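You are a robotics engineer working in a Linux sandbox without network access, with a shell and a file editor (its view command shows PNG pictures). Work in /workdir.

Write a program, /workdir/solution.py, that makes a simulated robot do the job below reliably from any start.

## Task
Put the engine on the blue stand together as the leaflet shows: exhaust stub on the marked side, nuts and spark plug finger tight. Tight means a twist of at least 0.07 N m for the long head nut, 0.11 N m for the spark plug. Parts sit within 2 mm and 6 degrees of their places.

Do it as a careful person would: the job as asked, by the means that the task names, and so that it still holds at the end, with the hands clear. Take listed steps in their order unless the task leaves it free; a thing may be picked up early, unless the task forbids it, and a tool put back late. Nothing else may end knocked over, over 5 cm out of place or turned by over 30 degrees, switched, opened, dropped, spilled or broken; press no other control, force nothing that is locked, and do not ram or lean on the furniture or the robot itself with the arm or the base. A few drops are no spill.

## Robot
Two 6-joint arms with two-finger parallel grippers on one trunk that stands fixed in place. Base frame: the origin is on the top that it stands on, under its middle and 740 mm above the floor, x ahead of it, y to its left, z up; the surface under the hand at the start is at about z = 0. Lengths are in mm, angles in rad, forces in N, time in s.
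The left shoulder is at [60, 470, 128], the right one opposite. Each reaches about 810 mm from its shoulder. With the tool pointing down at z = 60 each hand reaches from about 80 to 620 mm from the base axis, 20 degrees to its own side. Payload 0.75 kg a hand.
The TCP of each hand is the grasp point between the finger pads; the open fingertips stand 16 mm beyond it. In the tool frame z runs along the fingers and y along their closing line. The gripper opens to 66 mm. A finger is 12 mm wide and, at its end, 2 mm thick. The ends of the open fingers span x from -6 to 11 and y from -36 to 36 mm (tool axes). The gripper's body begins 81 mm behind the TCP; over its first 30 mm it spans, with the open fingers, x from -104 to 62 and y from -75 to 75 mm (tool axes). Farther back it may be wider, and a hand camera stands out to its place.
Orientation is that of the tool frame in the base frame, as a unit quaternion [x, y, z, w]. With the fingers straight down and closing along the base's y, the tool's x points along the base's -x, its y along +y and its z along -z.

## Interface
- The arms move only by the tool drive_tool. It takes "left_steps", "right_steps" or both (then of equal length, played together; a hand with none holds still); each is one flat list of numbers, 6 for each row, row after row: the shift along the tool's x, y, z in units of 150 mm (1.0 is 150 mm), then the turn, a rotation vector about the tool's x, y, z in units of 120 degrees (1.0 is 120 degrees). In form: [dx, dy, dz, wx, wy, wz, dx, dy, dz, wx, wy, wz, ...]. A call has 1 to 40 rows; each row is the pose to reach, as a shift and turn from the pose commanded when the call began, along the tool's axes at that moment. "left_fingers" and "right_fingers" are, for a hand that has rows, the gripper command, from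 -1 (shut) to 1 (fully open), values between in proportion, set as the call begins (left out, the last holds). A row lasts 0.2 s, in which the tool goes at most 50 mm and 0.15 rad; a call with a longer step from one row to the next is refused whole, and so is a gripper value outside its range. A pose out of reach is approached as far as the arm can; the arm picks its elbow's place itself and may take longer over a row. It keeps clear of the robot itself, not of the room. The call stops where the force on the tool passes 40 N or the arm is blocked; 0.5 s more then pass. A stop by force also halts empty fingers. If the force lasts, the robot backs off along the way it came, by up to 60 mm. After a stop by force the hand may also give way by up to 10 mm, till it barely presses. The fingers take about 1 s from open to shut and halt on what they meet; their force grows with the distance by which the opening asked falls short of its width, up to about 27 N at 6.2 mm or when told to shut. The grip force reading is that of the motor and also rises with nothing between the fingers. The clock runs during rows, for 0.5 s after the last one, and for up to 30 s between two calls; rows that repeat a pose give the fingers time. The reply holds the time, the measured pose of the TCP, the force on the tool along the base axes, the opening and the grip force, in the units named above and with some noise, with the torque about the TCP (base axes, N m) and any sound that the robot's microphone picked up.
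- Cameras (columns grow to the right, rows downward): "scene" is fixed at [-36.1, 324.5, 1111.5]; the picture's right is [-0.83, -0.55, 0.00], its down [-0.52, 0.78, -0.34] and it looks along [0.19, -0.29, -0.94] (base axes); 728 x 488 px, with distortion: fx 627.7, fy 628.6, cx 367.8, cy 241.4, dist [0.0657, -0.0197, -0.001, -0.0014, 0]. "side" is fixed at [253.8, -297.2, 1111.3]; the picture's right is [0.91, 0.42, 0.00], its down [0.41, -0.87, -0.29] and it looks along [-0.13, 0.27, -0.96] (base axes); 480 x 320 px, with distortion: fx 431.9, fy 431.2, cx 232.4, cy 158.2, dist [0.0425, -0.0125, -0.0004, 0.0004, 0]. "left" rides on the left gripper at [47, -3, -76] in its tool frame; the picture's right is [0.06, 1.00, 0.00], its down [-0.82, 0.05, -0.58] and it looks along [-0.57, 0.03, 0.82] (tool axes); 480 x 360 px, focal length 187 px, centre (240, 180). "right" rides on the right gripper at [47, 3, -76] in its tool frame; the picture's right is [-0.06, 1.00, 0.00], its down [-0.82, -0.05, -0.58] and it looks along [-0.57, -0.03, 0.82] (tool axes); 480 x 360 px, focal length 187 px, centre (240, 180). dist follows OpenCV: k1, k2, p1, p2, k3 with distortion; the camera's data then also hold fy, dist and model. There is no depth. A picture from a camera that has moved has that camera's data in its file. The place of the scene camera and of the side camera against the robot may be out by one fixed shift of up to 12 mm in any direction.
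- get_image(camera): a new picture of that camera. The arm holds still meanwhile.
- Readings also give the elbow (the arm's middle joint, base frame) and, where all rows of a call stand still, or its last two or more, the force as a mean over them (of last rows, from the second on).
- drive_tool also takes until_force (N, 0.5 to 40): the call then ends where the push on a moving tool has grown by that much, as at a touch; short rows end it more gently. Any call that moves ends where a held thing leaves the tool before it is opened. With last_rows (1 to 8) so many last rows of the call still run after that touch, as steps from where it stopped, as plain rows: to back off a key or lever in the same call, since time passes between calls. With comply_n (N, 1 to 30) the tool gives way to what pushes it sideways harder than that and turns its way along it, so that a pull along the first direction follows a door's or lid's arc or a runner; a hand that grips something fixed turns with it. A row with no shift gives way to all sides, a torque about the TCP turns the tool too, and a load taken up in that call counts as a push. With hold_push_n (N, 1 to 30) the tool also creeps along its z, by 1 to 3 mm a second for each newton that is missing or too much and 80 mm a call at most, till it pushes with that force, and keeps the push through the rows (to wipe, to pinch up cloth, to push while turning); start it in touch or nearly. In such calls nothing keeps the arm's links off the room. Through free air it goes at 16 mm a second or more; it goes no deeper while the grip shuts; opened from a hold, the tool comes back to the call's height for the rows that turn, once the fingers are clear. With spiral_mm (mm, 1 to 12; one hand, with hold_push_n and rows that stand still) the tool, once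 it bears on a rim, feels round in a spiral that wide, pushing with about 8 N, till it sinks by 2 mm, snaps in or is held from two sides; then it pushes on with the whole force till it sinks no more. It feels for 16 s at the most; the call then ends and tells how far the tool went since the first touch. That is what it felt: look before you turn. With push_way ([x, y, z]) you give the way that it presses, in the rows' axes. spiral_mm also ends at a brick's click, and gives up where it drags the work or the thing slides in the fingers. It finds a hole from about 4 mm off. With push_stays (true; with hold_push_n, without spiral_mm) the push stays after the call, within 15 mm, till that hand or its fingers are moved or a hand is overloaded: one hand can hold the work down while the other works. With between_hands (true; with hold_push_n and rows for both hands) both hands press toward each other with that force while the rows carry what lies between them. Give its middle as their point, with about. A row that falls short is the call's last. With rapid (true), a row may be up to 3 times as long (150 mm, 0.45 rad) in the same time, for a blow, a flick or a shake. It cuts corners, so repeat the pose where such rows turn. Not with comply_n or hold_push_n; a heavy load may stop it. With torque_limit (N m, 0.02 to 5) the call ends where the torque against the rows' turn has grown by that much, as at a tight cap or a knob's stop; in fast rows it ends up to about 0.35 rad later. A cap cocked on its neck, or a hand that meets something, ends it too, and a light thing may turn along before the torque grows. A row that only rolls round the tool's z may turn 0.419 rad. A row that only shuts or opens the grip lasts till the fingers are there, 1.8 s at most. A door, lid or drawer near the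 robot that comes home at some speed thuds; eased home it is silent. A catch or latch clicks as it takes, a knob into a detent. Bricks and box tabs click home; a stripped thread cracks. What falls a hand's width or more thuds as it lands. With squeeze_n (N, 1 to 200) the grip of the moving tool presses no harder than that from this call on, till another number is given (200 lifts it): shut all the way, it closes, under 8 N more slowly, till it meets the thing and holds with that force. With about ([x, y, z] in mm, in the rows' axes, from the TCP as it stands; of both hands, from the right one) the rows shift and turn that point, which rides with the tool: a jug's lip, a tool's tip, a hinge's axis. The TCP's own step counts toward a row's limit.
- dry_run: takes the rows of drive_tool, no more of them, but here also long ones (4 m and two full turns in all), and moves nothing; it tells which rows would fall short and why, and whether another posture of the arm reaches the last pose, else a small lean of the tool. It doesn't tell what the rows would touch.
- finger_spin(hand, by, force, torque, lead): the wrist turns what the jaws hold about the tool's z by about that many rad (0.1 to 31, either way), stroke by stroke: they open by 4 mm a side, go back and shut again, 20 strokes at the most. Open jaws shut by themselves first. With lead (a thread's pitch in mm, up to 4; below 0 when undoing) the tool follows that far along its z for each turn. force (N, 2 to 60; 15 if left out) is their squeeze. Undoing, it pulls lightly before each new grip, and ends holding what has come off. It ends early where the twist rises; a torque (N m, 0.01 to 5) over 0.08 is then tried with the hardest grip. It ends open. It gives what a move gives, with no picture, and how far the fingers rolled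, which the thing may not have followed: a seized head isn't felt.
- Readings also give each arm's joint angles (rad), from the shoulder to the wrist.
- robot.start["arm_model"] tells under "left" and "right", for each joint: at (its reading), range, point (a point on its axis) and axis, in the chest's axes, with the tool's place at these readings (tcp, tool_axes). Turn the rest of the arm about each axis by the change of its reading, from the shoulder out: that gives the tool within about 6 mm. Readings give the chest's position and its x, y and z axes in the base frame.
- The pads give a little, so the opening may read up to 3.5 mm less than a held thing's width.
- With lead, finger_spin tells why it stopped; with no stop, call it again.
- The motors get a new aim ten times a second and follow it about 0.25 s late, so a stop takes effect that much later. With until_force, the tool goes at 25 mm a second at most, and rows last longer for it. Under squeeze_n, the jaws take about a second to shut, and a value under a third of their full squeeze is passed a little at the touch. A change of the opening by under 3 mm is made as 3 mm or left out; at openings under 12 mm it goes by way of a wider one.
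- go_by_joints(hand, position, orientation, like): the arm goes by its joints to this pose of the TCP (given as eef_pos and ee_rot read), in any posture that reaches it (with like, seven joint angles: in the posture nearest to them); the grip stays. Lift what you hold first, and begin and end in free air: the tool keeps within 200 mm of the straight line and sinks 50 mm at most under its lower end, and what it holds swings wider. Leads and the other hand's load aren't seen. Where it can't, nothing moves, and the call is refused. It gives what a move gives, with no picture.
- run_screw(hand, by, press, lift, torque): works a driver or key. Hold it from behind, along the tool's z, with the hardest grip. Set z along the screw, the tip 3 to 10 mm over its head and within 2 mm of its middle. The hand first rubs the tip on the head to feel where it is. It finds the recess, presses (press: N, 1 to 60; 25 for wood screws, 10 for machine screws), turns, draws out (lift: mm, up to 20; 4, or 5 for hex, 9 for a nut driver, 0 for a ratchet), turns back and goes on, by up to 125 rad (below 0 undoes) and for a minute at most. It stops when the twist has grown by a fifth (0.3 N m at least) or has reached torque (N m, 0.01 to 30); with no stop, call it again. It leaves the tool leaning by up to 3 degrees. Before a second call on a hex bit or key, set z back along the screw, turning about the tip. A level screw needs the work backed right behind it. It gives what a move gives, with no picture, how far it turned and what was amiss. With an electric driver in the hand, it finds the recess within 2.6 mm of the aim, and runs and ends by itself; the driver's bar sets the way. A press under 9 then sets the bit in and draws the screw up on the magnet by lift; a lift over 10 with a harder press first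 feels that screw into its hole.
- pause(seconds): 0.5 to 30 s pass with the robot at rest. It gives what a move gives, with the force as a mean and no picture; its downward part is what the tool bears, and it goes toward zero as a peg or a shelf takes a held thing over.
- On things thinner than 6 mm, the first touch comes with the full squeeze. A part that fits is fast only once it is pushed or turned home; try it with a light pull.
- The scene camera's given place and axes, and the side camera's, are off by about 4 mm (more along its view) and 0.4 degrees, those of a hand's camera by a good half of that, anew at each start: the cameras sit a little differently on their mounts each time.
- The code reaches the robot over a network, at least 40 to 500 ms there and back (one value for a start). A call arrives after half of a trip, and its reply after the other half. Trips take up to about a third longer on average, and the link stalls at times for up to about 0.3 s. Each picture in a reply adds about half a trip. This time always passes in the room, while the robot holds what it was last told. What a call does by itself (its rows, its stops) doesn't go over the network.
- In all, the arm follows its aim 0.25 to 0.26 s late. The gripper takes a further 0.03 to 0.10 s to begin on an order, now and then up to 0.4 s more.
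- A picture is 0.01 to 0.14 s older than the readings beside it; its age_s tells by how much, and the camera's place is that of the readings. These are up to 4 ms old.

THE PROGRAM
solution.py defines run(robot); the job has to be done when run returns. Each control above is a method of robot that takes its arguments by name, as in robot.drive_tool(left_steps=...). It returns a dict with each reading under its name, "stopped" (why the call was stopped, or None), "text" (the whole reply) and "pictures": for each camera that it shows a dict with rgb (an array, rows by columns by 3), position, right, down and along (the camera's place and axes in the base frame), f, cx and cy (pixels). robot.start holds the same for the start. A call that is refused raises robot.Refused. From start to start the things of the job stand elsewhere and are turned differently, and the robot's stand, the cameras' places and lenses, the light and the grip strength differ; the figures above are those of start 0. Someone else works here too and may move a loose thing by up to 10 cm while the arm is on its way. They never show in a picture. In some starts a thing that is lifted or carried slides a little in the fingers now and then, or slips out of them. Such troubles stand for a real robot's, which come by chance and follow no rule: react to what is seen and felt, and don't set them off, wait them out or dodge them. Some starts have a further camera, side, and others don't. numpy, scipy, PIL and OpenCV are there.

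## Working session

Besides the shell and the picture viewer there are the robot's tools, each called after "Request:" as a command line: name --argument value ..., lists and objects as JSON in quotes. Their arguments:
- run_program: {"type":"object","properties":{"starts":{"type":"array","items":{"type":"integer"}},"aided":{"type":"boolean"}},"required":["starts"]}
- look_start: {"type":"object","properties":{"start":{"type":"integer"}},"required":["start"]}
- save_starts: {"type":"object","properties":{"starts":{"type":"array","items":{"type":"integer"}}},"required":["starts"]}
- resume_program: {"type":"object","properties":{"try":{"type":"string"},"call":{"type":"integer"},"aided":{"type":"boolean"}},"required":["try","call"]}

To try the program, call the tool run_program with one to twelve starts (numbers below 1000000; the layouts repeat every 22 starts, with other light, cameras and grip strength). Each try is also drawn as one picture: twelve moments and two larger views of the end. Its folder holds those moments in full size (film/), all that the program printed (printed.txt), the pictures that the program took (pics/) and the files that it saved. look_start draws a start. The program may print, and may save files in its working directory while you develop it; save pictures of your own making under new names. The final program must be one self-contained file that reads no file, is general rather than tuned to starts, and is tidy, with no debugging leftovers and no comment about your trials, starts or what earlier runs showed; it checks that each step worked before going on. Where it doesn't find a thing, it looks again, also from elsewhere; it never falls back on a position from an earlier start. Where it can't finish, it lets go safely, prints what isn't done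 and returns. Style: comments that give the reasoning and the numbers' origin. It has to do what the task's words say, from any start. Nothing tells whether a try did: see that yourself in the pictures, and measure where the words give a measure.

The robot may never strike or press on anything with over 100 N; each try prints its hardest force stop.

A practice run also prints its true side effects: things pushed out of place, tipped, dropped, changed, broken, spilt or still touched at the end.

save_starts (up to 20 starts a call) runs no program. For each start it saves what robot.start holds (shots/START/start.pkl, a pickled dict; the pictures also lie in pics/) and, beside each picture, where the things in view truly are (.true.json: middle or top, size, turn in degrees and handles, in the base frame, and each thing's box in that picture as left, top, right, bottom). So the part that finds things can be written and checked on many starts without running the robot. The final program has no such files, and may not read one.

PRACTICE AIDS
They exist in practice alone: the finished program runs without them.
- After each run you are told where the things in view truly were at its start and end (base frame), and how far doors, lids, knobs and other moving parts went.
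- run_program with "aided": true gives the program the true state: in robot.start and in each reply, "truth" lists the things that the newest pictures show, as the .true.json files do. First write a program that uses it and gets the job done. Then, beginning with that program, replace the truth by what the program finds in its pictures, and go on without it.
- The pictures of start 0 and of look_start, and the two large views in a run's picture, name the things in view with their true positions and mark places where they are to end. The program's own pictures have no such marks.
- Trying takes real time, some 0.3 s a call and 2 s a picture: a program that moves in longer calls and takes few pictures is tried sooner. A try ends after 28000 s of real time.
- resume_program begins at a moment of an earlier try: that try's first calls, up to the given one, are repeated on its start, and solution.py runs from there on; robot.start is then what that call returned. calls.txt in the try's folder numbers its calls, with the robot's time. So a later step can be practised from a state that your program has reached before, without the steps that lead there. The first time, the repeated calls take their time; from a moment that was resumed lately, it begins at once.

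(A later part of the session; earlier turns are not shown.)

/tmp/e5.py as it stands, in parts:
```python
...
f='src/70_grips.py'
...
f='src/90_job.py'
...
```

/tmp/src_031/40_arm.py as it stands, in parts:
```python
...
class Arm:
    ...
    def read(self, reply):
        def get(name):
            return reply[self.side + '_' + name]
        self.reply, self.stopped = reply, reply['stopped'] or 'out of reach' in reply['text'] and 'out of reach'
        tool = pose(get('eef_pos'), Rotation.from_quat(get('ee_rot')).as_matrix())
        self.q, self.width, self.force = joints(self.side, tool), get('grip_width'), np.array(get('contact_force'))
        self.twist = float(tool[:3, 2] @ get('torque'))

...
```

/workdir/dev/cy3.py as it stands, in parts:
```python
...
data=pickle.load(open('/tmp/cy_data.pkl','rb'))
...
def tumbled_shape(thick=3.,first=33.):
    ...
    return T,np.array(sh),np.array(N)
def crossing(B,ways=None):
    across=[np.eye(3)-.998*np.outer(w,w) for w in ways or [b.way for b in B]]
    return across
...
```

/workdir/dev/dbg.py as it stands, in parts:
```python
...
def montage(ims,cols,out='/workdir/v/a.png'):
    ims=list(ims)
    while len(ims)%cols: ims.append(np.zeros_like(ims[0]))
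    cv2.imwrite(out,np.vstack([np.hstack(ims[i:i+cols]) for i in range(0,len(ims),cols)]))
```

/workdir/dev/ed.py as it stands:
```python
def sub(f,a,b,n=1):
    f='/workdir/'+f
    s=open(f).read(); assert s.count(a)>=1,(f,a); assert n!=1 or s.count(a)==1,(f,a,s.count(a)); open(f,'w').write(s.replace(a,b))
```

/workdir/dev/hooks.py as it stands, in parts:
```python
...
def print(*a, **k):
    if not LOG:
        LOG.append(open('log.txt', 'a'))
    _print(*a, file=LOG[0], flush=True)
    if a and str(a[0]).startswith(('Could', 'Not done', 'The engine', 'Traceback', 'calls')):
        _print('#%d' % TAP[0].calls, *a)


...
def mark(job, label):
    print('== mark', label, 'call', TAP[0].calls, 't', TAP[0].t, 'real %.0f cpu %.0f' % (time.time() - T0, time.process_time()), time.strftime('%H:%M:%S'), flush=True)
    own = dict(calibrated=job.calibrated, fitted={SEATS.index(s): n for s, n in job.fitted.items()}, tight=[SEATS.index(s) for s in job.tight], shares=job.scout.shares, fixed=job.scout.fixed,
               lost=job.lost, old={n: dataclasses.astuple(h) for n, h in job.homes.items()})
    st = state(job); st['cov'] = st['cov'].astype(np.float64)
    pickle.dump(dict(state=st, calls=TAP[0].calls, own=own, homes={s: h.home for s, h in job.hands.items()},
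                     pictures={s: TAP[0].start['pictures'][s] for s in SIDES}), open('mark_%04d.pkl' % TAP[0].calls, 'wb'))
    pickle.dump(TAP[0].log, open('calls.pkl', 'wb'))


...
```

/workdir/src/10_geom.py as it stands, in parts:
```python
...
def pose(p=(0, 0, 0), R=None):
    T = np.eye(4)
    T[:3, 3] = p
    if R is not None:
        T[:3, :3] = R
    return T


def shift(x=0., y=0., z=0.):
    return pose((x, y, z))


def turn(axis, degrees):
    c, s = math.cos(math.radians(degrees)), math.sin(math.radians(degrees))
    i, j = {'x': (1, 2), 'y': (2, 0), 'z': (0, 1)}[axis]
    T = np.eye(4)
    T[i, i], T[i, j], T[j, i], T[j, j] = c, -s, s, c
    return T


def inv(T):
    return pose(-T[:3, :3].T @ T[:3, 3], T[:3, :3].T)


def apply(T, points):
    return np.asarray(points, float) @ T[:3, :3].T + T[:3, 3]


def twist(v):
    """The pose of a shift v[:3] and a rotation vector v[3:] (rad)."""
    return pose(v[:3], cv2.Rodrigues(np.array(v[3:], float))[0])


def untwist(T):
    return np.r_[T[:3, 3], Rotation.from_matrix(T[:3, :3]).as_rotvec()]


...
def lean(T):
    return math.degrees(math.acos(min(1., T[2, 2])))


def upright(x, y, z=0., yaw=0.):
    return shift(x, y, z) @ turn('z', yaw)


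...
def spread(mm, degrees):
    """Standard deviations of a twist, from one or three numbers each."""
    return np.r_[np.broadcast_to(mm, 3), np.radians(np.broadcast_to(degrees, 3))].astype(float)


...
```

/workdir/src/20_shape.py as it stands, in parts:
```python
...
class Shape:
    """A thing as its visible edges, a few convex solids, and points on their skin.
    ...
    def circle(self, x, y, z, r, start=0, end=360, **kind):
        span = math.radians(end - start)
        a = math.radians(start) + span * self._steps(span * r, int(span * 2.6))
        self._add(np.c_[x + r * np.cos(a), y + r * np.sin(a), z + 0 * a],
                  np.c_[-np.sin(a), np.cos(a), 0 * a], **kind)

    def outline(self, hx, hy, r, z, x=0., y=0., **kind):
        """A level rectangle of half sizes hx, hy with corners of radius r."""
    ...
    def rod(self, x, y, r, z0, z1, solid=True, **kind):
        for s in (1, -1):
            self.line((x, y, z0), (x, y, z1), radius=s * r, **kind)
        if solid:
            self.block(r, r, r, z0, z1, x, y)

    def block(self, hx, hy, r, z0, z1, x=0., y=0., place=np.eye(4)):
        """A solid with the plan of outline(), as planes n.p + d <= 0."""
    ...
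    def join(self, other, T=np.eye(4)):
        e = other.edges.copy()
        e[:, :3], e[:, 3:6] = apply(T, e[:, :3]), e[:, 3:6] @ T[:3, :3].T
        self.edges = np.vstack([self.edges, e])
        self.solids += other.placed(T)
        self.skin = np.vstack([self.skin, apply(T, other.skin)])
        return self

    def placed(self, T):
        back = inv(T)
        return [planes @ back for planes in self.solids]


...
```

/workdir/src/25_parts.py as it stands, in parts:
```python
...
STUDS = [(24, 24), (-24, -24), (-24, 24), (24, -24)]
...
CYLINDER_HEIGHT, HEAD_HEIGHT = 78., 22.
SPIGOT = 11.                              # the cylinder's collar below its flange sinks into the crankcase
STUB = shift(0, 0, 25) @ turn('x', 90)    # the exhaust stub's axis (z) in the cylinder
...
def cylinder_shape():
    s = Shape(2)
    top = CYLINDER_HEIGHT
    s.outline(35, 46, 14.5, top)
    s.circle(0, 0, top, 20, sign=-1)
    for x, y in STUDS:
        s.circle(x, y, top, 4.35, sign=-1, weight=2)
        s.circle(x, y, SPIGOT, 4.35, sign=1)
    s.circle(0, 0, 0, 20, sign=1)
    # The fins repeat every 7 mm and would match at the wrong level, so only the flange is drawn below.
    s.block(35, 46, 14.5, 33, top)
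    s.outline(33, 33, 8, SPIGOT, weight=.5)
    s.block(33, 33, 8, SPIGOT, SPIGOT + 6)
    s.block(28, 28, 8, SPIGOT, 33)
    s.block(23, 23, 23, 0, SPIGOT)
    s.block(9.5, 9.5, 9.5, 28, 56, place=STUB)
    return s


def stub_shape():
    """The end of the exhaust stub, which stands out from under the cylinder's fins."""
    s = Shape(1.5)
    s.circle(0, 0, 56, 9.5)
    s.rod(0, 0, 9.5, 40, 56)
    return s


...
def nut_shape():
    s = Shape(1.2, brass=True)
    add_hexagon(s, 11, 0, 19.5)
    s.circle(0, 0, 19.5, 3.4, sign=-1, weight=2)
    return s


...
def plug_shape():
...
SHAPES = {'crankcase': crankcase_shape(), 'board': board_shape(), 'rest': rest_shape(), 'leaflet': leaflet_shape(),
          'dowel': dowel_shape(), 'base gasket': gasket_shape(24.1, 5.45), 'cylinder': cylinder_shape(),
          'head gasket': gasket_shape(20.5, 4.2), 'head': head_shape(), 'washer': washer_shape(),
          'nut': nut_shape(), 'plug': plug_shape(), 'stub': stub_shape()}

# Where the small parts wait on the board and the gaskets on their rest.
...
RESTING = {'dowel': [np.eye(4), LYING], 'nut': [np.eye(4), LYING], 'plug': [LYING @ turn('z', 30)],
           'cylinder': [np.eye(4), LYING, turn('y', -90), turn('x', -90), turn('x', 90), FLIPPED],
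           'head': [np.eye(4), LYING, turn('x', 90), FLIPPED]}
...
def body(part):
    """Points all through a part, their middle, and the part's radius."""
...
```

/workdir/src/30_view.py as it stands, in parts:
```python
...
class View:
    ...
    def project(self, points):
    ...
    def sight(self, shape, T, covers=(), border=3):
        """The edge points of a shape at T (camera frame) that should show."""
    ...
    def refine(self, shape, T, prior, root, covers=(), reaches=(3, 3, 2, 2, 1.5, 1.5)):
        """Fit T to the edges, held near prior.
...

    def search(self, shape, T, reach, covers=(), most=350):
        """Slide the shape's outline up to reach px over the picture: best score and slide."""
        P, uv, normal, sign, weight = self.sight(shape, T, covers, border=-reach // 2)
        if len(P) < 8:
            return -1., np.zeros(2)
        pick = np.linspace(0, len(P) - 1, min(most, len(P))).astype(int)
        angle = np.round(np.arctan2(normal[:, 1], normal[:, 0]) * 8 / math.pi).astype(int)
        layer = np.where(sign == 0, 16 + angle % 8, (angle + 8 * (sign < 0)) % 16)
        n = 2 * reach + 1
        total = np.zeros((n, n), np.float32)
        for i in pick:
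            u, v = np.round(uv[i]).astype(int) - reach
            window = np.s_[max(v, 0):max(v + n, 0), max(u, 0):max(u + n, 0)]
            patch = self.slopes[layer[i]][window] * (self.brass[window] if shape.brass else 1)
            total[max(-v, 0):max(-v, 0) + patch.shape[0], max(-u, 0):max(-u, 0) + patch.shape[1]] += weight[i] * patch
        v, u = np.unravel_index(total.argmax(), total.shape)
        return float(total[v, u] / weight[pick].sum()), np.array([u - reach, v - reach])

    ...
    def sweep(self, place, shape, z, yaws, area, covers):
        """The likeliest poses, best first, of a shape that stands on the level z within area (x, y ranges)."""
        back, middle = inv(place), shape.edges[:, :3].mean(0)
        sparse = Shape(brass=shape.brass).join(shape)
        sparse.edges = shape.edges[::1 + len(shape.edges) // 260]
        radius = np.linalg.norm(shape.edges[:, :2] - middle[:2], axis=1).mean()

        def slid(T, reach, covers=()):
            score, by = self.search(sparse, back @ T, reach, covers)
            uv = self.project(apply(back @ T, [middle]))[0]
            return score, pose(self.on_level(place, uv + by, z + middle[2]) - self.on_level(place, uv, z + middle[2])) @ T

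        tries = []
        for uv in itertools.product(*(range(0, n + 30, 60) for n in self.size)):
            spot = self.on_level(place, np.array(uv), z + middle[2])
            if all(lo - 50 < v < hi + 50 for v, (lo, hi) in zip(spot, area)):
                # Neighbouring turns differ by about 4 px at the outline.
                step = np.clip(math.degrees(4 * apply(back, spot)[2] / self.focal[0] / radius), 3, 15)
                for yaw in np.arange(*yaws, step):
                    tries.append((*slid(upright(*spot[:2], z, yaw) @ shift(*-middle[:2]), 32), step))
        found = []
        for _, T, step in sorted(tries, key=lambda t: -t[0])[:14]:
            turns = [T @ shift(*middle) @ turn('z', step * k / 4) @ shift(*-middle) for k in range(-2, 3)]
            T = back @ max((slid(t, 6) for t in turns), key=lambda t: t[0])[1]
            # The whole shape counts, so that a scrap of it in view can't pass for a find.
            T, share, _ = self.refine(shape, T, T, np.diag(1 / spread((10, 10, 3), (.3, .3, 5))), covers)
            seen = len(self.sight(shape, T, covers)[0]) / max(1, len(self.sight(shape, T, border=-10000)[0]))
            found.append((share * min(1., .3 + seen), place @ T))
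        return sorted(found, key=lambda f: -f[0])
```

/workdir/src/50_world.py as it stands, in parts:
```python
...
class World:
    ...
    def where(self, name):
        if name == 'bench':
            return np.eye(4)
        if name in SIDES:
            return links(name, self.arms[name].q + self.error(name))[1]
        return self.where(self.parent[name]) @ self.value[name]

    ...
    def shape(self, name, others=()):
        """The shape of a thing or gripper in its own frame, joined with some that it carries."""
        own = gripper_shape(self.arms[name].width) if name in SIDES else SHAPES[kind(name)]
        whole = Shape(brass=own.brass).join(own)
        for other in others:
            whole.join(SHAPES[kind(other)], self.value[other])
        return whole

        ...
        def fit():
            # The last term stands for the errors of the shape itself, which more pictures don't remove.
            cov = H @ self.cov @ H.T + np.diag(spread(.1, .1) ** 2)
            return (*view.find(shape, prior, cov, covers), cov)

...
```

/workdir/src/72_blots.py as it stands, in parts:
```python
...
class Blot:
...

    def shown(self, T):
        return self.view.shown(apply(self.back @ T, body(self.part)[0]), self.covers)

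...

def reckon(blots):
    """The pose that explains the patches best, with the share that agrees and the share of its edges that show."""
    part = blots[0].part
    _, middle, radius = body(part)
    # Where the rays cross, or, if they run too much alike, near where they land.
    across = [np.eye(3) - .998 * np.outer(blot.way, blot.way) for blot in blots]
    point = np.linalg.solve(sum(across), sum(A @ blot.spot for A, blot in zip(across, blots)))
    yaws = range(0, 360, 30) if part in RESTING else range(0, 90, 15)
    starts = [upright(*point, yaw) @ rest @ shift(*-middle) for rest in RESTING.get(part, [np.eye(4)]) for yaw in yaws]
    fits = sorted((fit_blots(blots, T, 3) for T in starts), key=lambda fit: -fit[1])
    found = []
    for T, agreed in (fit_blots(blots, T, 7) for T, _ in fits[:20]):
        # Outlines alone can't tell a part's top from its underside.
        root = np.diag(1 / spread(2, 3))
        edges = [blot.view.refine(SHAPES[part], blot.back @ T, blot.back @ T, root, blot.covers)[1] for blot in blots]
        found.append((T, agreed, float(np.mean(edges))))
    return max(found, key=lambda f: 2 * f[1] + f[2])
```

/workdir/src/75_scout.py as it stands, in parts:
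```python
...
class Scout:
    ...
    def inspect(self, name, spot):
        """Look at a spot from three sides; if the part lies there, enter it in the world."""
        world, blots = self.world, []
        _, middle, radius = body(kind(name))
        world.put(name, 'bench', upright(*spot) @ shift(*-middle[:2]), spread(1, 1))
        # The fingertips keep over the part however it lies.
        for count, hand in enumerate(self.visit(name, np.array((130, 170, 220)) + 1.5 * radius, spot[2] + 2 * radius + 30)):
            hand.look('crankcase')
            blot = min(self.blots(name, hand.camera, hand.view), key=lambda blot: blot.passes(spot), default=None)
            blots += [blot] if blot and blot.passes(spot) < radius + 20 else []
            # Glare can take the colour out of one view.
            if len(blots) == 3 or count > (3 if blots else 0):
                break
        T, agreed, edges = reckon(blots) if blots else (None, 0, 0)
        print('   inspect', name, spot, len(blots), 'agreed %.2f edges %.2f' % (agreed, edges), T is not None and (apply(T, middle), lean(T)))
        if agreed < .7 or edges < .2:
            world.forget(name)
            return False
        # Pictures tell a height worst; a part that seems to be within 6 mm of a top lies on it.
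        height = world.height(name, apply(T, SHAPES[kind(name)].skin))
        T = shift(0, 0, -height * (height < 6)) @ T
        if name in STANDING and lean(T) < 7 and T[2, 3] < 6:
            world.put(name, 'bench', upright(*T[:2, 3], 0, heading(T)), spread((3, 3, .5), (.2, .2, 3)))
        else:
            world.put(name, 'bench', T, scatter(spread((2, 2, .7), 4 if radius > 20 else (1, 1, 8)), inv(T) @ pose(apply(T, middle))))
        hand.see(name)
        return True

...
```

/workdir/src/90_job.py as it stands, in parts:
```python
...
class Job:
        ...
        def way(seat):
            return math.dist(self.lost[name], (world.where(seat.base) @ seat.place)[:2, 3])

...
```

```bash
cd /workdir; cp -r src /tmp/src_before_cyl; cat > /tmp/e.py <<'EOF'
from ed import sub
sub('src/25_parts.py','''def stub_shape():''','''def tumbled_shape():
    """The cylinder with all that shows of it from the side or from below: seven fins, flange, spigot and stub."""
    s, stub = Shape(2).join(cylinder_shape()), Shape(1.5)
    s.edges = s.edges[s.edges[:, 2] == CYLINDER_HEIGHT]
    for z in range(33, 76, 7):
        s.outline(35, 46, 14.5, z, sign=1, weight=.3)
    for z in range(33, 69, 7):
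        s.outline(35, 46, 14.5, z + 2.7, sign=-1, weight=.3)
    s.outline(33, 33, 8, SPIGOT)
    s.outline(33, 33, 8, SPIGOT + 6.5, weight=.5)
    for x, y in STUDS:
        s.circle(x, y, SPIGOT, 4.35, sign=1, weight=2)
    s.rod(0, 0, 22.2, 1.6, SPIGOT, solid=False)
    s.circle(0, 0, 1.6, 22.2)
    s.circle(0, 0, SPIGOT, 22.2, sign=1)
    stub.rod(0, 0, 10, 34, 56, solid=False)
    stub.circle(0, 0, 56, 10)
    stub.circle(0, 0, 56, 7.1, sign=-1, weight=2)
    return s.join(stub, shift(0, 0, -1.5) @ STUB)


def stub_shape():''')
sub('src/25_parts.py','''    s.block(23, 23, 23, 0, SPIGOT)''','''    s.block(22.2, 22.2, 22.2, 0, SPIGOT)''')
sub('src/25_parts.py',"""'nut': nut_shape(), 'plug': plug_shape(), 'stub': stub_shape()}""","""'nut': nut_shape(), 'plug': plug_shape(), 'stub': stub_shape()}
TUMBLED = {'cylinder': tumbled_shape(), 'head': SHAPES['head']}""")
sub('src/50_world.py','''        whole = Shape(brass=own.brass).join(own)''','''        if name in TUMBLED and lean(self.where(name)) > 30:
            own = TUMBLED[name]
        whole = Shape(brass=own.brass).join(own)''')
s=open('src/72_blots.py').read()
a=s.index('def reckon(blots):')
s=s[:a]+'''def crossing(blots, spots):
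    """Where rays like the blots' through these spots cross, or, if they run too much alike, near the spots."""
    across = [np.eye(3) - .998 * np.outer(blot.way, blot.way) for blot in blots]
    return np.linalg.solve(sum(across), sum(A @ spot for A, spot in zip(across, spots)))


def reckon_small(blots):
    """The pose that explains the patches best, and whether that is well enough to believe it."""
    part, point = blots[0].part, crossing(blots, [blot.spot for blot in blots])
    yaws = range(0, 360, 30) if part in RESTING else range(0, 90, 15)
    starts = [upright(*point, yaw) @ rest @ shift(*-body(part)[1]) for rest in RESTING.get(part, [np.eye(4)]) for yaw in yaws]
    fits = sorted((fit_blots(blots, T, 3) for T in starts), key=lambda fit: -fit[1])
    root, found = np.diag(1 / spread(2, 3)), []
    for T, agreed in (fit_blots(blots, T, 7) for T, _ in fits[:20]):
        edges = [blot.view.refine(SHAPES[part], blot.back @ T, blot.back @ T, root, blot.covers)[1] for blot in blots]
        found.append((T, agreed, float(np.mean(edges))))
    T, agreed, edges = max(found, key=lambda f: 2 * f[1] + f[2])
    print('   reckon', 'agreed %.2f edges %.2f' % (agreed, edges))
    return T, agreed > .7 and edges > .2


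def fit_edges(blots, shape, T, reaches):
    """One pose for the edges in all the views: the count of edges found beyond chance, their share, and the pose."""
    root = np.diag(1 / spread(4, 5))
    fits = [blot.view.refine(shape, blot.back @ T, blot.back @ T, root, blot.covers, reaches) for blot in blots]
    steps = [info @ untwist(inv(blot.back @ T) @ seen) for blot, (seen, _, info) in zip(blots, fits)]
    T = T @ twist(np.linalg.solve(sum(info - .9 * root @ root for _, _, info in fits), sum(steps)))
    shares = np.array([share for _, share, _ in fits])
    return (shares - CHANCE) @ [blot.view.sight(shape, blot.back @ T, blot.covers)[4].sum() for blot in blots], shares.mean(), T


def reckon_large(blots):
    """As reckon_small, for a part whose outline is much the same all round, so that its edges have to tell."""
    shape, point = TUMBLED[blots[0].part], crossing(blots, [blot.spot for blot in blots])
    sparse, tries = shape.thinned(500), []
    rough = [blot.view.rough() for blot in blots]
    # It lies on a face, or leans over one of its long edges.
    rests = [turn(axis, angle) for axis in 'xy' for angle in range(0, 360, 18) if axis == 'x' or angle % 180]
    for rest, yaw in itertools.product(rests, range(0, 360, 10)):
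        T = upright(*point, yaw) @ rest @ shift(*-body(blots[0].part)[1])
        finds = [view.search(sparse, blot.back @ T, 16, most=120) for view, blot in zip(rough, blots)]
        spots = [apply(inv(blot.back), apply(blot.back, point) + np.r_[by / blot.view.focal, 0] * apply(blot.back, point)[2])
                 for blot, (_, by) in zip(blots, finds)]
        tries.append((sum(score for score, _ in finds), 0, pose(crossing(blots, spots) - point) @ T))
    for most, form, reaches in ((50, sparse, (5, 4, 3)), (20, sparse, (3, 2, 2)), (8, shape, (2, 2, 1.5)), (8, shape, (1.5,))):
        tries = [fit_edges(blots, form, T, reaches) for _, _, T in sorted(tries, key=lambda fit: -fit[0])[:most]]
    _, share, T = max(tries, key=lambda fit: fit[0])
    print('   reckon', 'edges %.2f' % share, [(round(a), round(b, 2), round(lean(c))) for a, b, c in sorted(tries, key=lambda fit: -fit[0])[:5]])
    return T, share > .42


CHANCE = .3
'''
open('src/72_blots.py','w').write(s)
sub('src/20_shape.py','''    def placed(self, T):''','''    def thinned(self, most):
        """The same with fewer edge points."""
        thin = Shape(brass=self.brass).join(self)
        thin.edges = self.edges[::1 + len(self.edges) // most]
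        return thin

    def placed(self, T):''')
sub('src/30_view.py','''        back, middle = inv(place), shape.edges[:, :3].mean(0)
        sparse = Shape(brass=shape.brass).join(shape)
        sparse.edges = shape.edges[::1 + len(shape.edges) // 260]
''','''        back, middle, sparse = inv(place), shape.edges[:, :3].mean(0), shape.thinned(260)
''')
sub('src/30_view.py','''    def search(self, shape, T, reach, covers=(), most=350):''','''    def rough(self):
        """The same view for a coarse search: each edge counts within 2 px of its place."""
        view = copy.copy(self)
        view.slopes = [cv2.dilate(layer, np.ones((5, 5))) for layer in self.slopes]
        return view

    def search(self, shape, T, reach, covers=(), most=350):''')
sub('src/75_scout.py','''        T, agreed, edges = reckon(blots) if blots else (None, 0, 0)
        print('   inspect', name, spot, len(blots), 'agreed %.2f edges %.2f' % (agreed, edges), T is not None and (apply(T, middle), lean(T)))
        if agreed < .7 or edges < .2:''','''        T, sure = (reckon_large if name in TUMBLED else reckon_small)(blots) if blots else (None, False)
        print('   inspect', name, spot, len(blots), sure, T is not None and (apply(T, middle), lean(T)))
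        if not sure:''')
EOF
PYTHONPATH=dev python3 /tmp/e.py; head -16 src/10_geom.py; cat dev/build.py
```

```text
import collections
import contextlib
import dataclasses
import functools
import itertools
import math
import numpy as np
import cv2
from scipy.spatial import ConvexHull, cKDTree
from scipy.spatial.transform import Rotation

# ------------------------------------------------------------------ poses
# A pose is a 4 x 4 matrix; lengths are in mm, angles in degrees unless a
# name or a comment says rad.


"""build.py [final | exp.py [mark.pkl]]"""
import sys,glob,pickle,zlib,base64
src=''.join(open(f).read() for f in sorted(glob.glob('/workdir/src/*.py')))
if sys.argv[1]!='final':
    src+=open('/workdir/dev/hooks.py').read()
    if len(sys.argv)>2:
        m=pickle.load(open(sys.argv[2],'rb')); b=pickle.load(open('/workdir/shots/0/start.pkl','rb')); b.pop('pictures'); m['base']=b
        src+='\nBLOB=%r\n'%base64.b64encode(zlib.compress(pickle.dumps(m))).decode()
        print('resume at call',m['calls'])
    src+='\n'+open(sys.argv[1]).read()
open('/workdir/solution.py','w').write(src)
compile(src,'solution.py','exec')
```

```bash
cd /workdir; sed -i 's/^import contextlib$/import contextlib\nimport copy/' src/10_geom.py; cd dev; cat > cy6.py <<'EOF'
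from cy3 import *
for i in [k for k in data if k%2==int(sys.argv[1])]:
    B=blots(i); part=data[i]['name']; t0=time.time(); T,ok=reckon_large(B)
    print(i,part,len(B),'truth',data[i]['p'],data[i]['tilt'],ok,(apply(T,body(part)[1])-data[i]['p']).round(1),'lean %.0f'%lean(T),'%.0fs'%(time.time()-t0),flush=True)
EOF
export OMP_NUM_THREADS=1 OPENBLAS_NUM_THREADS=1; (python3 cy6.py 0 > /tmp/a.txt &  python3 cy6.py 1 > /tmp/b.txt; wait); cat /tmp/a.txt /tmp/b.txt | sed 's/np.float64//g'
```

```text
   reckon edges 0.66 [(522, (0.66), 110), (451, (0.62), 110), (149, (0.42), 100), (131, (0.43), 110), (92, (0.37), 72)]
0 cylinder 3 truth [311. 317.  46.] 109 True [0.2 0.2 1. ] lean 110 19s
   reckon edges 0.60 [(493, (0.6), 180), (411, (0.55), 179), (409, (0.55), 179), (371, (0.53), 179), (371, (0.53), 179)]
2 cylinder 3 truth [300. 320.  39.] 180 True [ 1.  -1.1  0.6] lean 180 19s
   reckon edges 0.65 [(533, (0.65), 180), (444, (0.59), 179), (413, (0.56), 179), (406, (0.56), 179), (174, (0.41), 175)]
4 cylinder 3 truth [308. 289.  39.] 180 True [ 0.5 -0.5  1.3] lean 180 19s
   reckon edges 0.87 [(1213, (0.87), 0), (1213, (0.87), 0), (1213, (0.87), 0), (1213, (0.87), 0), (1213, (0.87), 0)]
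6 head 3 truth [215. 151.  11.] 0 True [6.1 2.2 0.5] lean 0 18s
   reckon edges 0.75 [(548, (0.75), 90), (495, (0.72), 90), (279, (0.48), 103), (239, (0.59), 87), (175, (0.43), 73)]
8 cylinder 3 truth [324. 268.  35.] 90 True [-3.1  3.  -0.2] lean 90 19s
   reckon edges 0.88 [(1277, (0.88), 0), (1277, (0.88), 0), (1276, (0.88), 0), (1276, (0.88), 0), (1274, (0.88), 0)]
10 head 3 truth [332. 127.  11.] 0 True [ 0.4 -1.2 -1.4] lean 0 17s
   reckon edges 0.69 [(706, (0.69), 179), (705, (0.69), 179), (537, (0.6), 179), (489, (0.58), 176), (326, (0.49), 178)]
12 cylinder 3 truth [239. 144.  39.] 180 True [1.6 0.2 0.5] lean 179 19s
   reckon edges 0.78 [(300, (0.78), 179), (299, (0.78), 179), (299, (0.78), 179), (299, (0.78), 179), (299, (0.78), 179)]
14 head 3 truth [325. 378.  11.] 180 True [ 6.7 -1.   3.5] lean 179 18s
   reckon edges 0.83 [(325, (0.83), 180), (324, (0.82), 180), (324, (0.82), 180), (324, (0.82), 180), (324, (0.82), 180)]
16 head 3 truth [313. 380.  11.] 180 True [ 7.3 -2.3  3.1] lean 180 18s
   reckon edges 0.51 [(187, (0.51), 90), (187, (0.5), 90), (73, (0.39), 90), (70, (0.39), 90), (-18, (0.23), 106)]
18 head 3 truth [226. 358.  46.] 90 True [ 6.1 -1.1  5.2] lean 90 17s
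   reckon edges 0.76 [(941, (0.76), 0), (939, (0.76), 0), (939, (0.76), 0), (936, (0.76), 0), (935, (0.76), 0)]
20 head 3 truth [203. 314.  11.] 0 True [ 7.2 -0.8  3.8] lean 0 19s
   reckon edges 0.69 [(668, (0.69), 139), (666, (0.69), 139), (418, (0.54), 139), (229, (0.43), 140), (147, (0.4), 40)]
22 cylinder 3 truth [96. 21. 56.] 140 True [-0.7  0.6  1.4] lean 139 21s
   reckon edges 0.70 [(571, (0.7), 91), (493, (0.66), 91), (274, (0.52), 99), (226, (0.47), 92), (183, (0.5), 105)]
24 cylinder 3 truth [235. 454.  35.] 90 True [-0.9 -0.5  2.9] lean 91 21s
   reckon edges 0.79 [(531, (0.79), 92), (496, (0.76), 92), (455, (0.7), 96), (339, (0.64), 91), (339, (0.65), 91)]
26 cylinder 3 truth [233. 501.  35.] 90 True [-1.5 -2.5  5.7] lean 92 21s
   reckon edges 0.55 [(386, (0.55), 179), (386, (0.54), 179), (384, (0.54), 179), (161, (0.4), 7), (127, (0.38), 8)]
28 cylinder 3 truth [307. 319.  39.] 180 True [ -2.8 -12.8   0.7] lean 179 21s
   reckon edges 0.34 [(28, (0.34), 3), (9, (0.31), 17), (3, (0.31), 18), (-11, (0.28), 2), (-17, (0.29), 4)]
30 cylinder 3 truth [315. 291.  39.] 180 False [  0.9  -1.1 -26.2] lean 3 20s
   reckon edges 0.52 [(398, (0.52), 140), (294, (0.46), 143), (184, (0.4), 144), (170, (0.41), 146), (30, (0.31), 130)]
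1 cylinder 3 truth [312. 318.  52.] 138 True [-0.5  0.5  0.6] lean 140 19s
   reckon edges 0.64 [(520, (0.64), 179), (519, (0.64), 179), (444, (0.59), 179), (424, (0.58), 179), (407, (0.56), 179)]
3 cylinder 3 truth [305. 305.  39.] 180 True [ 0.6 -1.3  1.7] lean 179 19s
   reckon edges 0.87 [(1320, (0.87), 1), (1320, (0.87), 1), (1320, (0.87), 1), (1316, (0.87), 1), (1314, (0.87), 1)]
5 head 3 truth [184. 325.  11.] 0 True [ 7.8  2.5 -1.2] lean 1 18s
   reckon edges 0.71 [(510, (0.71), 90), (470, (0.69), 90), (168, (0.5), 87), (126, (0.39), 78), (115, (0.39), 90)]
7 cylinder 3 truth [322. 268.  35.] 90 True [-3.1  3.   0.4] lean 90 19s
   reckon edges 0.73 [(486, (0.73), 89), (484, (0.73), 89), (443, (0.75), 92), (439, (0.75), 92), (281, (0.53), 92)]
9 cylinder 3 truth [217. 234.  51.] 90 True [-1.6  1.5  2. ] lean 89 21s
   reckon edges 0.67 [(656, (0.67), 179), (655, (0.67), 179), (539, (0.61), 179), (538, (0.61), 179), (445, (0.58), 179)]
11 cylinder 3 truth [220. 156.  39.] 180 True [ 1.2 -0.1  0.4] lean 179 20s
   reckon edges 0.70 [(645, (0.7), 175), (353, (0.53), 177), (324, (0.51), 180), (159, (0.39), 163), (154, (0.39), 165)]
13 cylinder 3 truth [308. 147.  44.] 175 True [ 0.8 -0.3  0.9] lean 175 19s
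   reckon edges 0.29 [(4, (0.29), 125), (4, (0.29), 106), (-2, (0.25), 105), (-4, (0.26), 106), (-4, (0.26), 125)]
15 head 2 truth [313. 380.  11.] 180 False [-2.3 -0.7 61.8] lean 125 9s
   reckon edges 0.28 [(-4, (0.28), 74), (-7, (0.29), 138), (-16, (0.26), 74), (-18, (0.27), 138), (-27, (0.25), 132)]
17 head 3 truth [226. 358.  46.] 90 False [6.3 6.7 4.2] lean 74 18s
   reckon edges 0.80 [(1087, (0.8), 0), (1086, (0.8), 0), (1086, (0.8), 0), (1085, (0.8), 0), (1084, (0.8), 0)]
19 head 3 truth [224. 361.  11.] 0 True [ 6.5 -1.2  2.1] lean 0 19s
   reckon edges 0.80 [(1088, (0.8), 1), (1088, (0.8), 1), (1087, (0.8), 1), (1087, (0.8), 1), (1087, (0.8), 1)]
21 head 3 truth [317. 175.  12.] 1 True [ 5.2 -1.1  3.6] lean 1 19s
   reckon edges 0.83 [(1163, (0.83), 0), (1161, (0.83), 0), (1161, (0.83), 0), (1161, (0.83), 0), (1158, (0.83), 0)]
23 head 3 truth [295. 180.  11.] 0 True [-0.1  1.5  0.2] lean 0 19s
   reckon edges 0.79 [(526, (0.79), 92), (431, (0.72), 93), (424, (0.56), 102), (315, (0.66), 94), (285, (0.63), 84)]
25 cylinder 3 truth [230. 506.  35.] 90 True [-1.4 -1.9  6. ] lean 92 19s
   reckon edges 0.58 [(430, (0.58), 179), (402, (0.55), 179), (396, (0.55), 179), (231, (0.46), 171), (113, (0.39), 2)]
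27 cylinder 3 truth [304. 346.  39.] 180 True [ -2.8 -12.7  -0. ] lean 179 22s
   reckon edges 0.54 [(380, (0.54), 179), (380, (0.54), 179), (163, (0.41), 8), (144, (0.4), 7), (116, (0.38), 8)]
29 cylinder 3 truth [307. 319.  39.] 180 True [-5.7 -7.3  1. ] lean 179 21s
   reckon edges 0.68 [(588, (0.68), 179), (586, (0.68), 179), (471, (0.6), 179), (368, (0.52), 178), (365, (0.52), 178)]
31 cylinder 3 truth [269. 304.  39.] 180 True [-1.9 -1.9  1.8] lean 179 21s
```

```bash
cd /workdir/dev; cat > cy7.py <<'EOF'
from cy3 import *
ims=[]
for i in map(int,sys.argv[1:]):
    B=blots(i); part=data[i]['name']; point=crossing(B,[b.spot for b in B]); print(i,point-data[i]['p'],[round(b.area,2) for b in B])
    for b in B+B[:3-len(B)]:
        im=np.ascontiguousarray(b.view.rgb[:240,80:400,::-1]).copy()
        for u,v in b.pixels:
            if v<240 and 80<=u<400: im[v,u-80]=(0,0,255)
        for p,c in ((point,(0,255,0)),(data[i]['p'],(255,0,0))):
            u,v=b.view.project(apply(b.back,[p]))[0]; cv2.circle(im,(int(u-80),int(v)),3,c,-1)
        cv2.putText(im,'%d'%i,(4,16),0,.5,(0,255,255),1); ims.append(im)
montage(ims,6)
EOF
sed -i 's/^def crossing(B,ways=None):/def crossing0(B,ways=None):/' cy3.py; python3 cy7.py 27 28 29 30 15 17
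```

```text
27 [-17.34192819  -9.09151787 -20.41029338] [np.float64(1.13), np.float64(1.11), np.float64(1.12)]
28 [-19.85803612  -8.51666471 -17.02391838] [np.float64(0.99), np.float64(0.98), np.float64(1.02)]
29 [-19.47262883  -8.19928865 -19.29569711] [np.float64(0.99), np.float64(0.98), np.float64(1.03)]
30 [-20.5903588   -2.59705927 -34.66684492] [np.float64(0.76), np.float64(0.83), np.float64(0.72)]
15 [-11.34906831  -1.22457401  46.76545633] [np.float64(0.8), np.float64(1.15)]
17 [ 7.57101284 11.12099322 20.75028045] [np.float64(1.14), np.float64(0.48), np.float64(0.96)]
```

View /workdir/v/a.png

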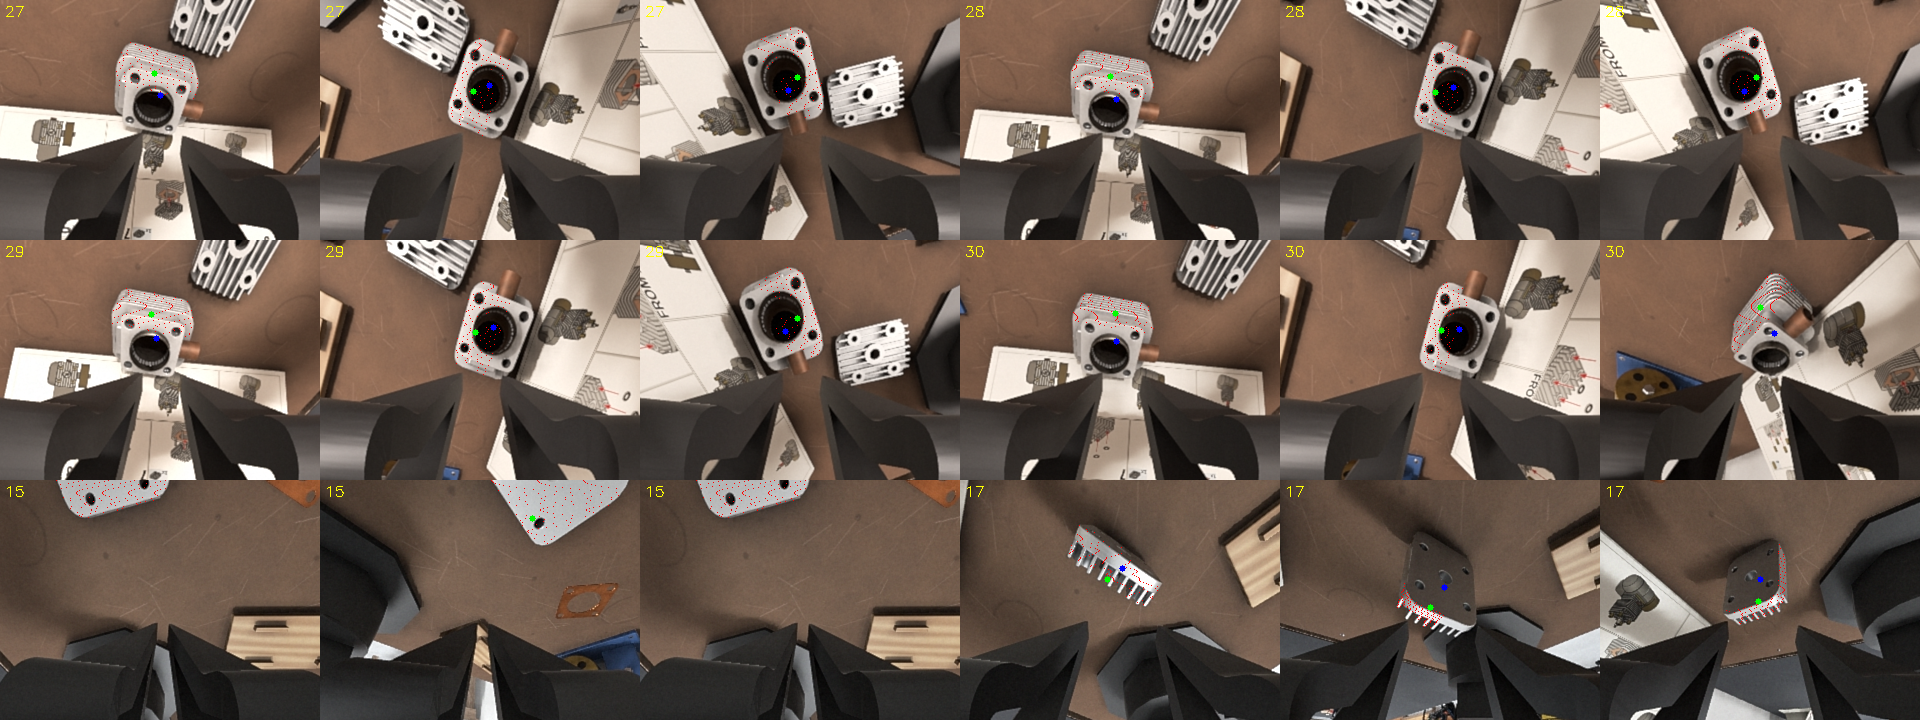

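```bash
cd /workdir; cat > /tmp/e.py <<'EOF'
s=open('src/72_blots.py').read()
a=s.index('def reckon_large(blots):')
s=s[:a]+'''def reckon_large(blots):
    """As reckon_small, for a part whose outline is much the same all round, so that its edges have to tell."""
    shape, (points, middle, _) = TUMBLED[blots[0].part], body(blots[0].part)
    sparse, rough, tries = shape.thinned(500), [blot.view.rough() for blot in blots], []
    # It lies on a face, or leans over one of its edges.
    for rest in [turn(axis, angle) @ shift(*-middle) for axis in 'xy' for angle in range(0, 360, 18) if axis == 'x' or angle % 180]:
        point = np.mean([blot.over(-apply(rest, points)[:, 2].min()) for blot in blots], 0)
        for T in (upright(*point, yaw) @ rest for yaw in range(0, 360, 10)):
            finds = [view.search(sparse, blot.back @ T, 24, most=120) for view, blot in zip(rough, blots)]
            found = crossing(blots, [blot.slid(point, by) for blot, (_, by) in zip(blots, finds)])
            tries.append((sum(score for score, _ in finds), 0, pose(found - point) @ T))

    def best(most):
        return [T for _, _, T in sorted(tries, key=lambda fit: -fit[0])[:most]]

    tries = [fit_edges(blots, sparse, T, (5, 4, 3)) for T in best(50)]
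    tries = [fit_edges(blots, sparse, T, (3, 2, 2)) for T in best(20)]
    # Little but the stub tells the turns about the bore apart.
    tries = [fit_edges(blots, shape, T, (2, 2, 1.5)) for T in best(6) + [best(1)[0] @ turn('z', yaw) for yaw in (90, 180, 270)]]
    _, share, T = fit_edges(blots, shape, best(1)[0], (1.5, 1.5))
    print('   reckon', 'edges %.2f' % share, [(round(a), round(b, 2), round(lean(c))) for a, b, c in sorted(tries, key=lambda fit: -fit[0])[:5]])
    return T, share > .45
'''
s=s.replace('''    return (shares - CHANCE) @ [''','''    # A wrong pose still finds about 0.3 of its edges.
    return (shares - .3) @ [''')
s=s.replace('''    def shown(self, T):''','''    def over(self, height):
        """The point of that ray which lies so far over the spot where it lands."""
        return self.spot + self.way * height / self.way[2]

    def slid(self, point, by):
        """A point, moved across the picture by some pixels."""
        seen = apply(self.back, point)
        return apply(inv(self.back), seen + np.r_[by / self.view.focal * seen[2], 0])

    def shown(self, T):''')
open('src/72_blots.py','w').write(s)
EOF
python3 /tmp/e.py; cd dev; export OMP_NUM_THREADS=1 OPENBLAS_NUM_THREADS=1; (python3 cy6.py 0 > /tmp/a.txt &  python3 cy6.py 1 > /tmp/b.txt; wait); cat /tmp/a.txt /tmp/b.txt | sed 's/np.float64//g' | paste - - | awk '{print}' | sed 's/   reckon edges //; s/\[(.*)\]\t/ /' | cut -c1-110
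```

```text
0.68  0 cylinder 3 truth [311. 317.  46.] 109 True [0.2 0.2 0.9] lean 110 22s
0.63  2 cylinder 3 truth [300. 320.  39.] 180 True [ 1.  -1.1  0.8] lean 180 22s
0.67  4 cylinder 3 truth [308. 289.  39.] 180 True [ 0.5 -0.4  1.3] lean 180 21s
0.89  6 head 3 truth [215. 151.  11.] 0 True [6.1 2.2 0.5] lean 0 19s
0.82  8 cylinder 3 truth [324. 268.  35.] 90 True [-3.6  3.   0.8] lean 90 20s
0.89  10 head 3 truth [332. 127.  11.] 0 True [ 0.4 -1.2 -1.4] lean 0 19s
0.70  12 cylinder 3 truth [239. 144.  39.] 180 True [1.6 0.2 0.5] lean 179 20s
0.80  14 head 3 truth [325. 378.  11.] 180 True [ 6.7 -1.   3.5] lean 179 19s
0.83  16 head 3 truth [313. 380.  11.] 180 True [ 7.3 -2.2  3. ] lean 180 19s
0.53  18 head 3 truth [226. 358.  46.] 90 True [ 6.2 -1.1  5.2] lean 90 19s
0.78  20 head 3 truth [203. 314.  11.] 0 True [ 7.2 -0.8  3.9] lean 0 20s
0.70  22 cylinder 3 truth [96. 21. 56.] 140 True [-0.6  0.6  1.4] lean 139 22s
0.72  24 cylinder 3 truth [235. 454.  35.] 90 True [-1.  -0.6  2.7] lean 91 21s
0.79  26 cylinder 3 truth [233. 501.  35.] 90 True [-1.5 -2.1  5.5] lean 91 22s
0.71  28 cylinder 3 truth [307. 319.  39.] 180 True [-1.5 -3.2  1.8] lean 179 22s
0.69  30 cylinder 3 truth [315. 291.  39.] 180 True [-1.6 -2.   2. ] lean 180 22s
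0.65  1 cylinder 3 truth [312. 318.  52.] 138 True [0.6 0.2 0.4] lean 138 22s
0.66  3 cylinder 3 truth [305. 305.  39.] 180 True [ 0.6 -1.2  1.7] lean 179 21s
0.89  5 head 3 truth [184. 325.  11.] 0 True [ 7.8  2.5 -1.1] lean 1 20s
0.81  7 cylinder 3 truth [322. 268.  35.] 90 True [-3.4  3.   1.2] lean 90 20s
0.77  9 cylinder 3 truth [217. 234.  51.] 90 True [-1.5  1.4  2.1] lean 90 20s
0.68  11 cylinder 3 truth [220. 156.  39.] 180 True [ 1.2 -0.1  0.3] lean 179 21s
0.71  13 cylinder 3 truth [308. 147.  44.] 175 True [ 0.8 -0.4  0.9] lean 175 21s
0.97  15 head 2 truth [313. 380.  11.] 180 True [ 8.3 -2.2  3.9] lean 176 9s
0.57  17 head 3 truth [226. 358.  46.] 90 True [ 6.6 -0.5  1.7] lean 90 19s
0.80  19 head 3 truth [224. 361.  11.] 0 True [ 6.5 -1.2  2.1] lean 0 19s
0.81  21 head 3 truth [317. 175.  12.] 1 True [ 5.3 -1.1  3.6] lean 1 20s
0.90  23 head 3 truth [295. 180.  11.] 0 True [-0.   1.2  0.2] lean 0 20s
0.79  25 cylinder 3 truth [230. 506.  35.] 90 True [-1.4 -1.9  5.9] lean 92 21s
0.69  27 cylinder 3 truth [304. 346.  39.] 180 True [-1.2 -2.9  0.9] lean 179 22s
0.71  29 cylinder 3 truth [307. 319.  39.] 180 True [-1.1 -2.7  1.4] lean 179 22s
0.68  31 cylinder 3 truth [269. 304.  39.] 180 True [-1.9 -1.9  1.7] lean 179 21s
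```

```bash
cd /workdir; grep -n "^== \|^Could\|plan " runs/032_start209/log.txt | cut -c1-200 | sed -n 1,60p | grep -n -i "cylinder" | head; ls runs/032_start209/film | head -20; cat dev/chaos.py dev/chaos1.py
```

```text
31:371:== mark fit cylinder 3 call 215 t 376.9 real 905 cpu 117 19:59:37
32:384:plan cylinder left crankcase [ 0.    0.   -9.75] lean 0 drop 0.0 merit 3.42 slant 20 20 (0, 33, 78)
33:395:== taken cylinder pinch 25.6 [274.52 259.06  39.1 ] lean 0 truth ([276.0, 259.0, 39.0], 'tilt', 0, 'yaw', -87.0, 'z', [0.0, 78.0], 'back', 0) call 232
34:401:== chaos drop cylinder ('cylinder', 1, (5, 3, 0)) [202.59  24.27 232.36]
35:404:Could not put on a cylinder: the cylinder is not where it was.
36:405:== trouble Lost('the cylinder is not where it was') call 238   File "solution.py", line 2613, in g
37:413:== mark find cylinder call 241 t 424.2 real 981 cpu 126 20:00:52
38:421:== not found cylinder ([199.0, 35.0, 249.0], 'tilt', 24, 'yaw', -100.0, 'z', [190.0, 307.0], 'back', 0) call 246
39:422:Could not find the cylinder: the left arm was stopped: stopped in row 6 (left hand): the force on the tool passed its limit at 44 N (the readings are from after the stop); the commanded pose is no
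00_0s.png
01_53s.png
02_70s.png
03_101s.png
04_128s.png
05_163s.png
06_186s.png
07_221s.png
08_275s.png
09_328s.png
10_406s.png
11_436s.png
# ---- self-made drops, to practise the recovery
import re
START = int(re.search(r'start(\d+)', os.getcwd()).group(1))
CAP = 3600
DROPS = list(PLAN.get(START, []))
SKIP = START in PLAN
WORD = {'dowel': 'dowel sleeve', 'head': 'cylinder head', 'washer': 'head washer', 'nut': 'long head nut', 'plug': 'spark plug'}

def truth_of(name, near):
    for back, e in enumerate(TAP[0].log[::-1][:12]):
        ts = [t for t in e[3].get('truth') or [] if t['name'] == WORD.get(kind(name), kind(name))]
        if ts:
            t = min(ts, key=lambda t: math.dist(t['centre'][:2], near[:2]))
            return t['centre'], 'tilt', t['tilt'], 'yaw', t['yaw'], 'z', t.get('foot_top_z'), 'back', back

def believed(world, name):
    T = world.where(name)
    m = apply(T, body(kind(name))[1])
    return m, 'lean %.0f' % lean(T), 'truth', truth_of(name, m)

_carry = Fitting.carry
def carry(self):
    todo = next((d for d in DROPS if d[0] == self.part), None)
    if todo and not self.stray:
        DROPS.remove(todo)
        self.rise(); self.watch(.4, 2)
        rows = self.hand.room().route(self.arm.q, self.hand.reading(self.goal(self.plan.seat.hover)))
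        k = max(1, int(round(todo[1] * len(rows))))
        self.arm.drive(rows[:k])
        if len(todo) > 2:
            self.hand.slide(shift(*todo[2]) @ self.hand.tool())
        print('== chaos drop', self.name, todo, self.world.where(self.name)[:3, 3])
        self.arm.fingers(self.arm.width + 9); self.arm.fingers(0)
        JOB[0].failures[self.name] = 2
        raise Trouble('chaos')
    return _carry(self)
Fitting.carry = carry
JOB = [None]

_find = Job.find
def find(self, name):
    near = self.lost.get(name, (0, 0))
    try:
        _find(self, name)
        print('== found', name, self.world.parent[name], *believed(self.world, name), 'call', TAP[0].calls)
    except Trouble:
        for h in self.hands.values():
            h.go_home()
        TAP[0].get_image(camera='scene')
        print('== not found', name, truth_of(name, near), 'call', TAP[0].calls)
        raise
Job.find = find

_inspect = Scout.inspect
def inspect(self, name, spot):
    r = _inspect(self, name, spot)
    print('== inspected', name, r, *(believed(self.world, name) if r else (spot, truth_of(name, spot))), 'call', TAP[0].calls)
    return r
Scout.inspect = inspect

_take = Fitting.take
def take(self):
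    _take(self)
    print('== taken', self.name, 'pinch', self.pinch, *believed(self.world, self.name), 'call', TAP[0].calls)
Fitting.take = take

if SKIP:
    def screw(self, seat):
        self.tight.add(seat)
    Job.screw = screw

_work = Job.work
def work(self):
    JOB[0] = self
    if SKIP:
        last = max([i for i, step in enumerate(STEPS) if any(d[0] == step[0].kind for d in PLAN[START])], default=8)
        for i, step in enumerate(STEPS):
            for seat in step[i <= last:]:
                self.fitted.setdefault(seat, 'phantom')
    for _ in range(6):
        _work(self)
        task = next(self.tasks(), None)
        if task is None:
            return
        what = task[2]
        part = what.kind if isinstance(what, Seat) else kind(what) if isinstance(what, str) else None
        if part not in GRIPS or part in STANDING:
            return
        seat = next(s for s in SEATS if s.kind == part and s not in self.fitted)
        name = what if isinstance(what, str) else next((n for n in self.world.things() if kind(n) == part and is_stray(self.world, n)), None)
        print('== chaos gives up', name, 'call', TAP[0].calls)
        if name is None:
            return
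        self.lost.pop(name, None); self.world.forget(name); self.fitted[seat] = name
        self.failures.clear()
Job.work = work
PLAN = {
 200: [('dowel', .3), ('cylinder', .3), ('washer', .5)],
 201: [('base gasket', .4), ('head', .3), ('nut', .6)],
 202: [('dowel', .6), ('cylinder', .6), ('plug', .6)],
 203: [('head gasket', 1, (3, -6, 0)), ('head', .6), ('washer', .35)],
 205: [('dowel', .8), ('cylinder', .8), ('plug', .8)],
 207: [('base gasket', .2), ('head', .8), ('washer', .6)],
 209: [('dowel', .15), ('cylinder', 1, (5, 3, 0)), ('washer', .1)],
 212: [('head gasket', .5), ('head', 1, (-3, -6, 0)), ('nut', 1, (7, 7, 0))],
 214: [('dowel', .45), ('cylinder', .45), ('washer', .4)],
 216: [('base gasket', .7), ('head', .45), ('nut', .45)],
 217: [('base gasket', .55), ('head gasket', .3), ('washer', .8)],
 218: [('cylinder', .7), ('head', .7), ('plug', .3)],
}
```

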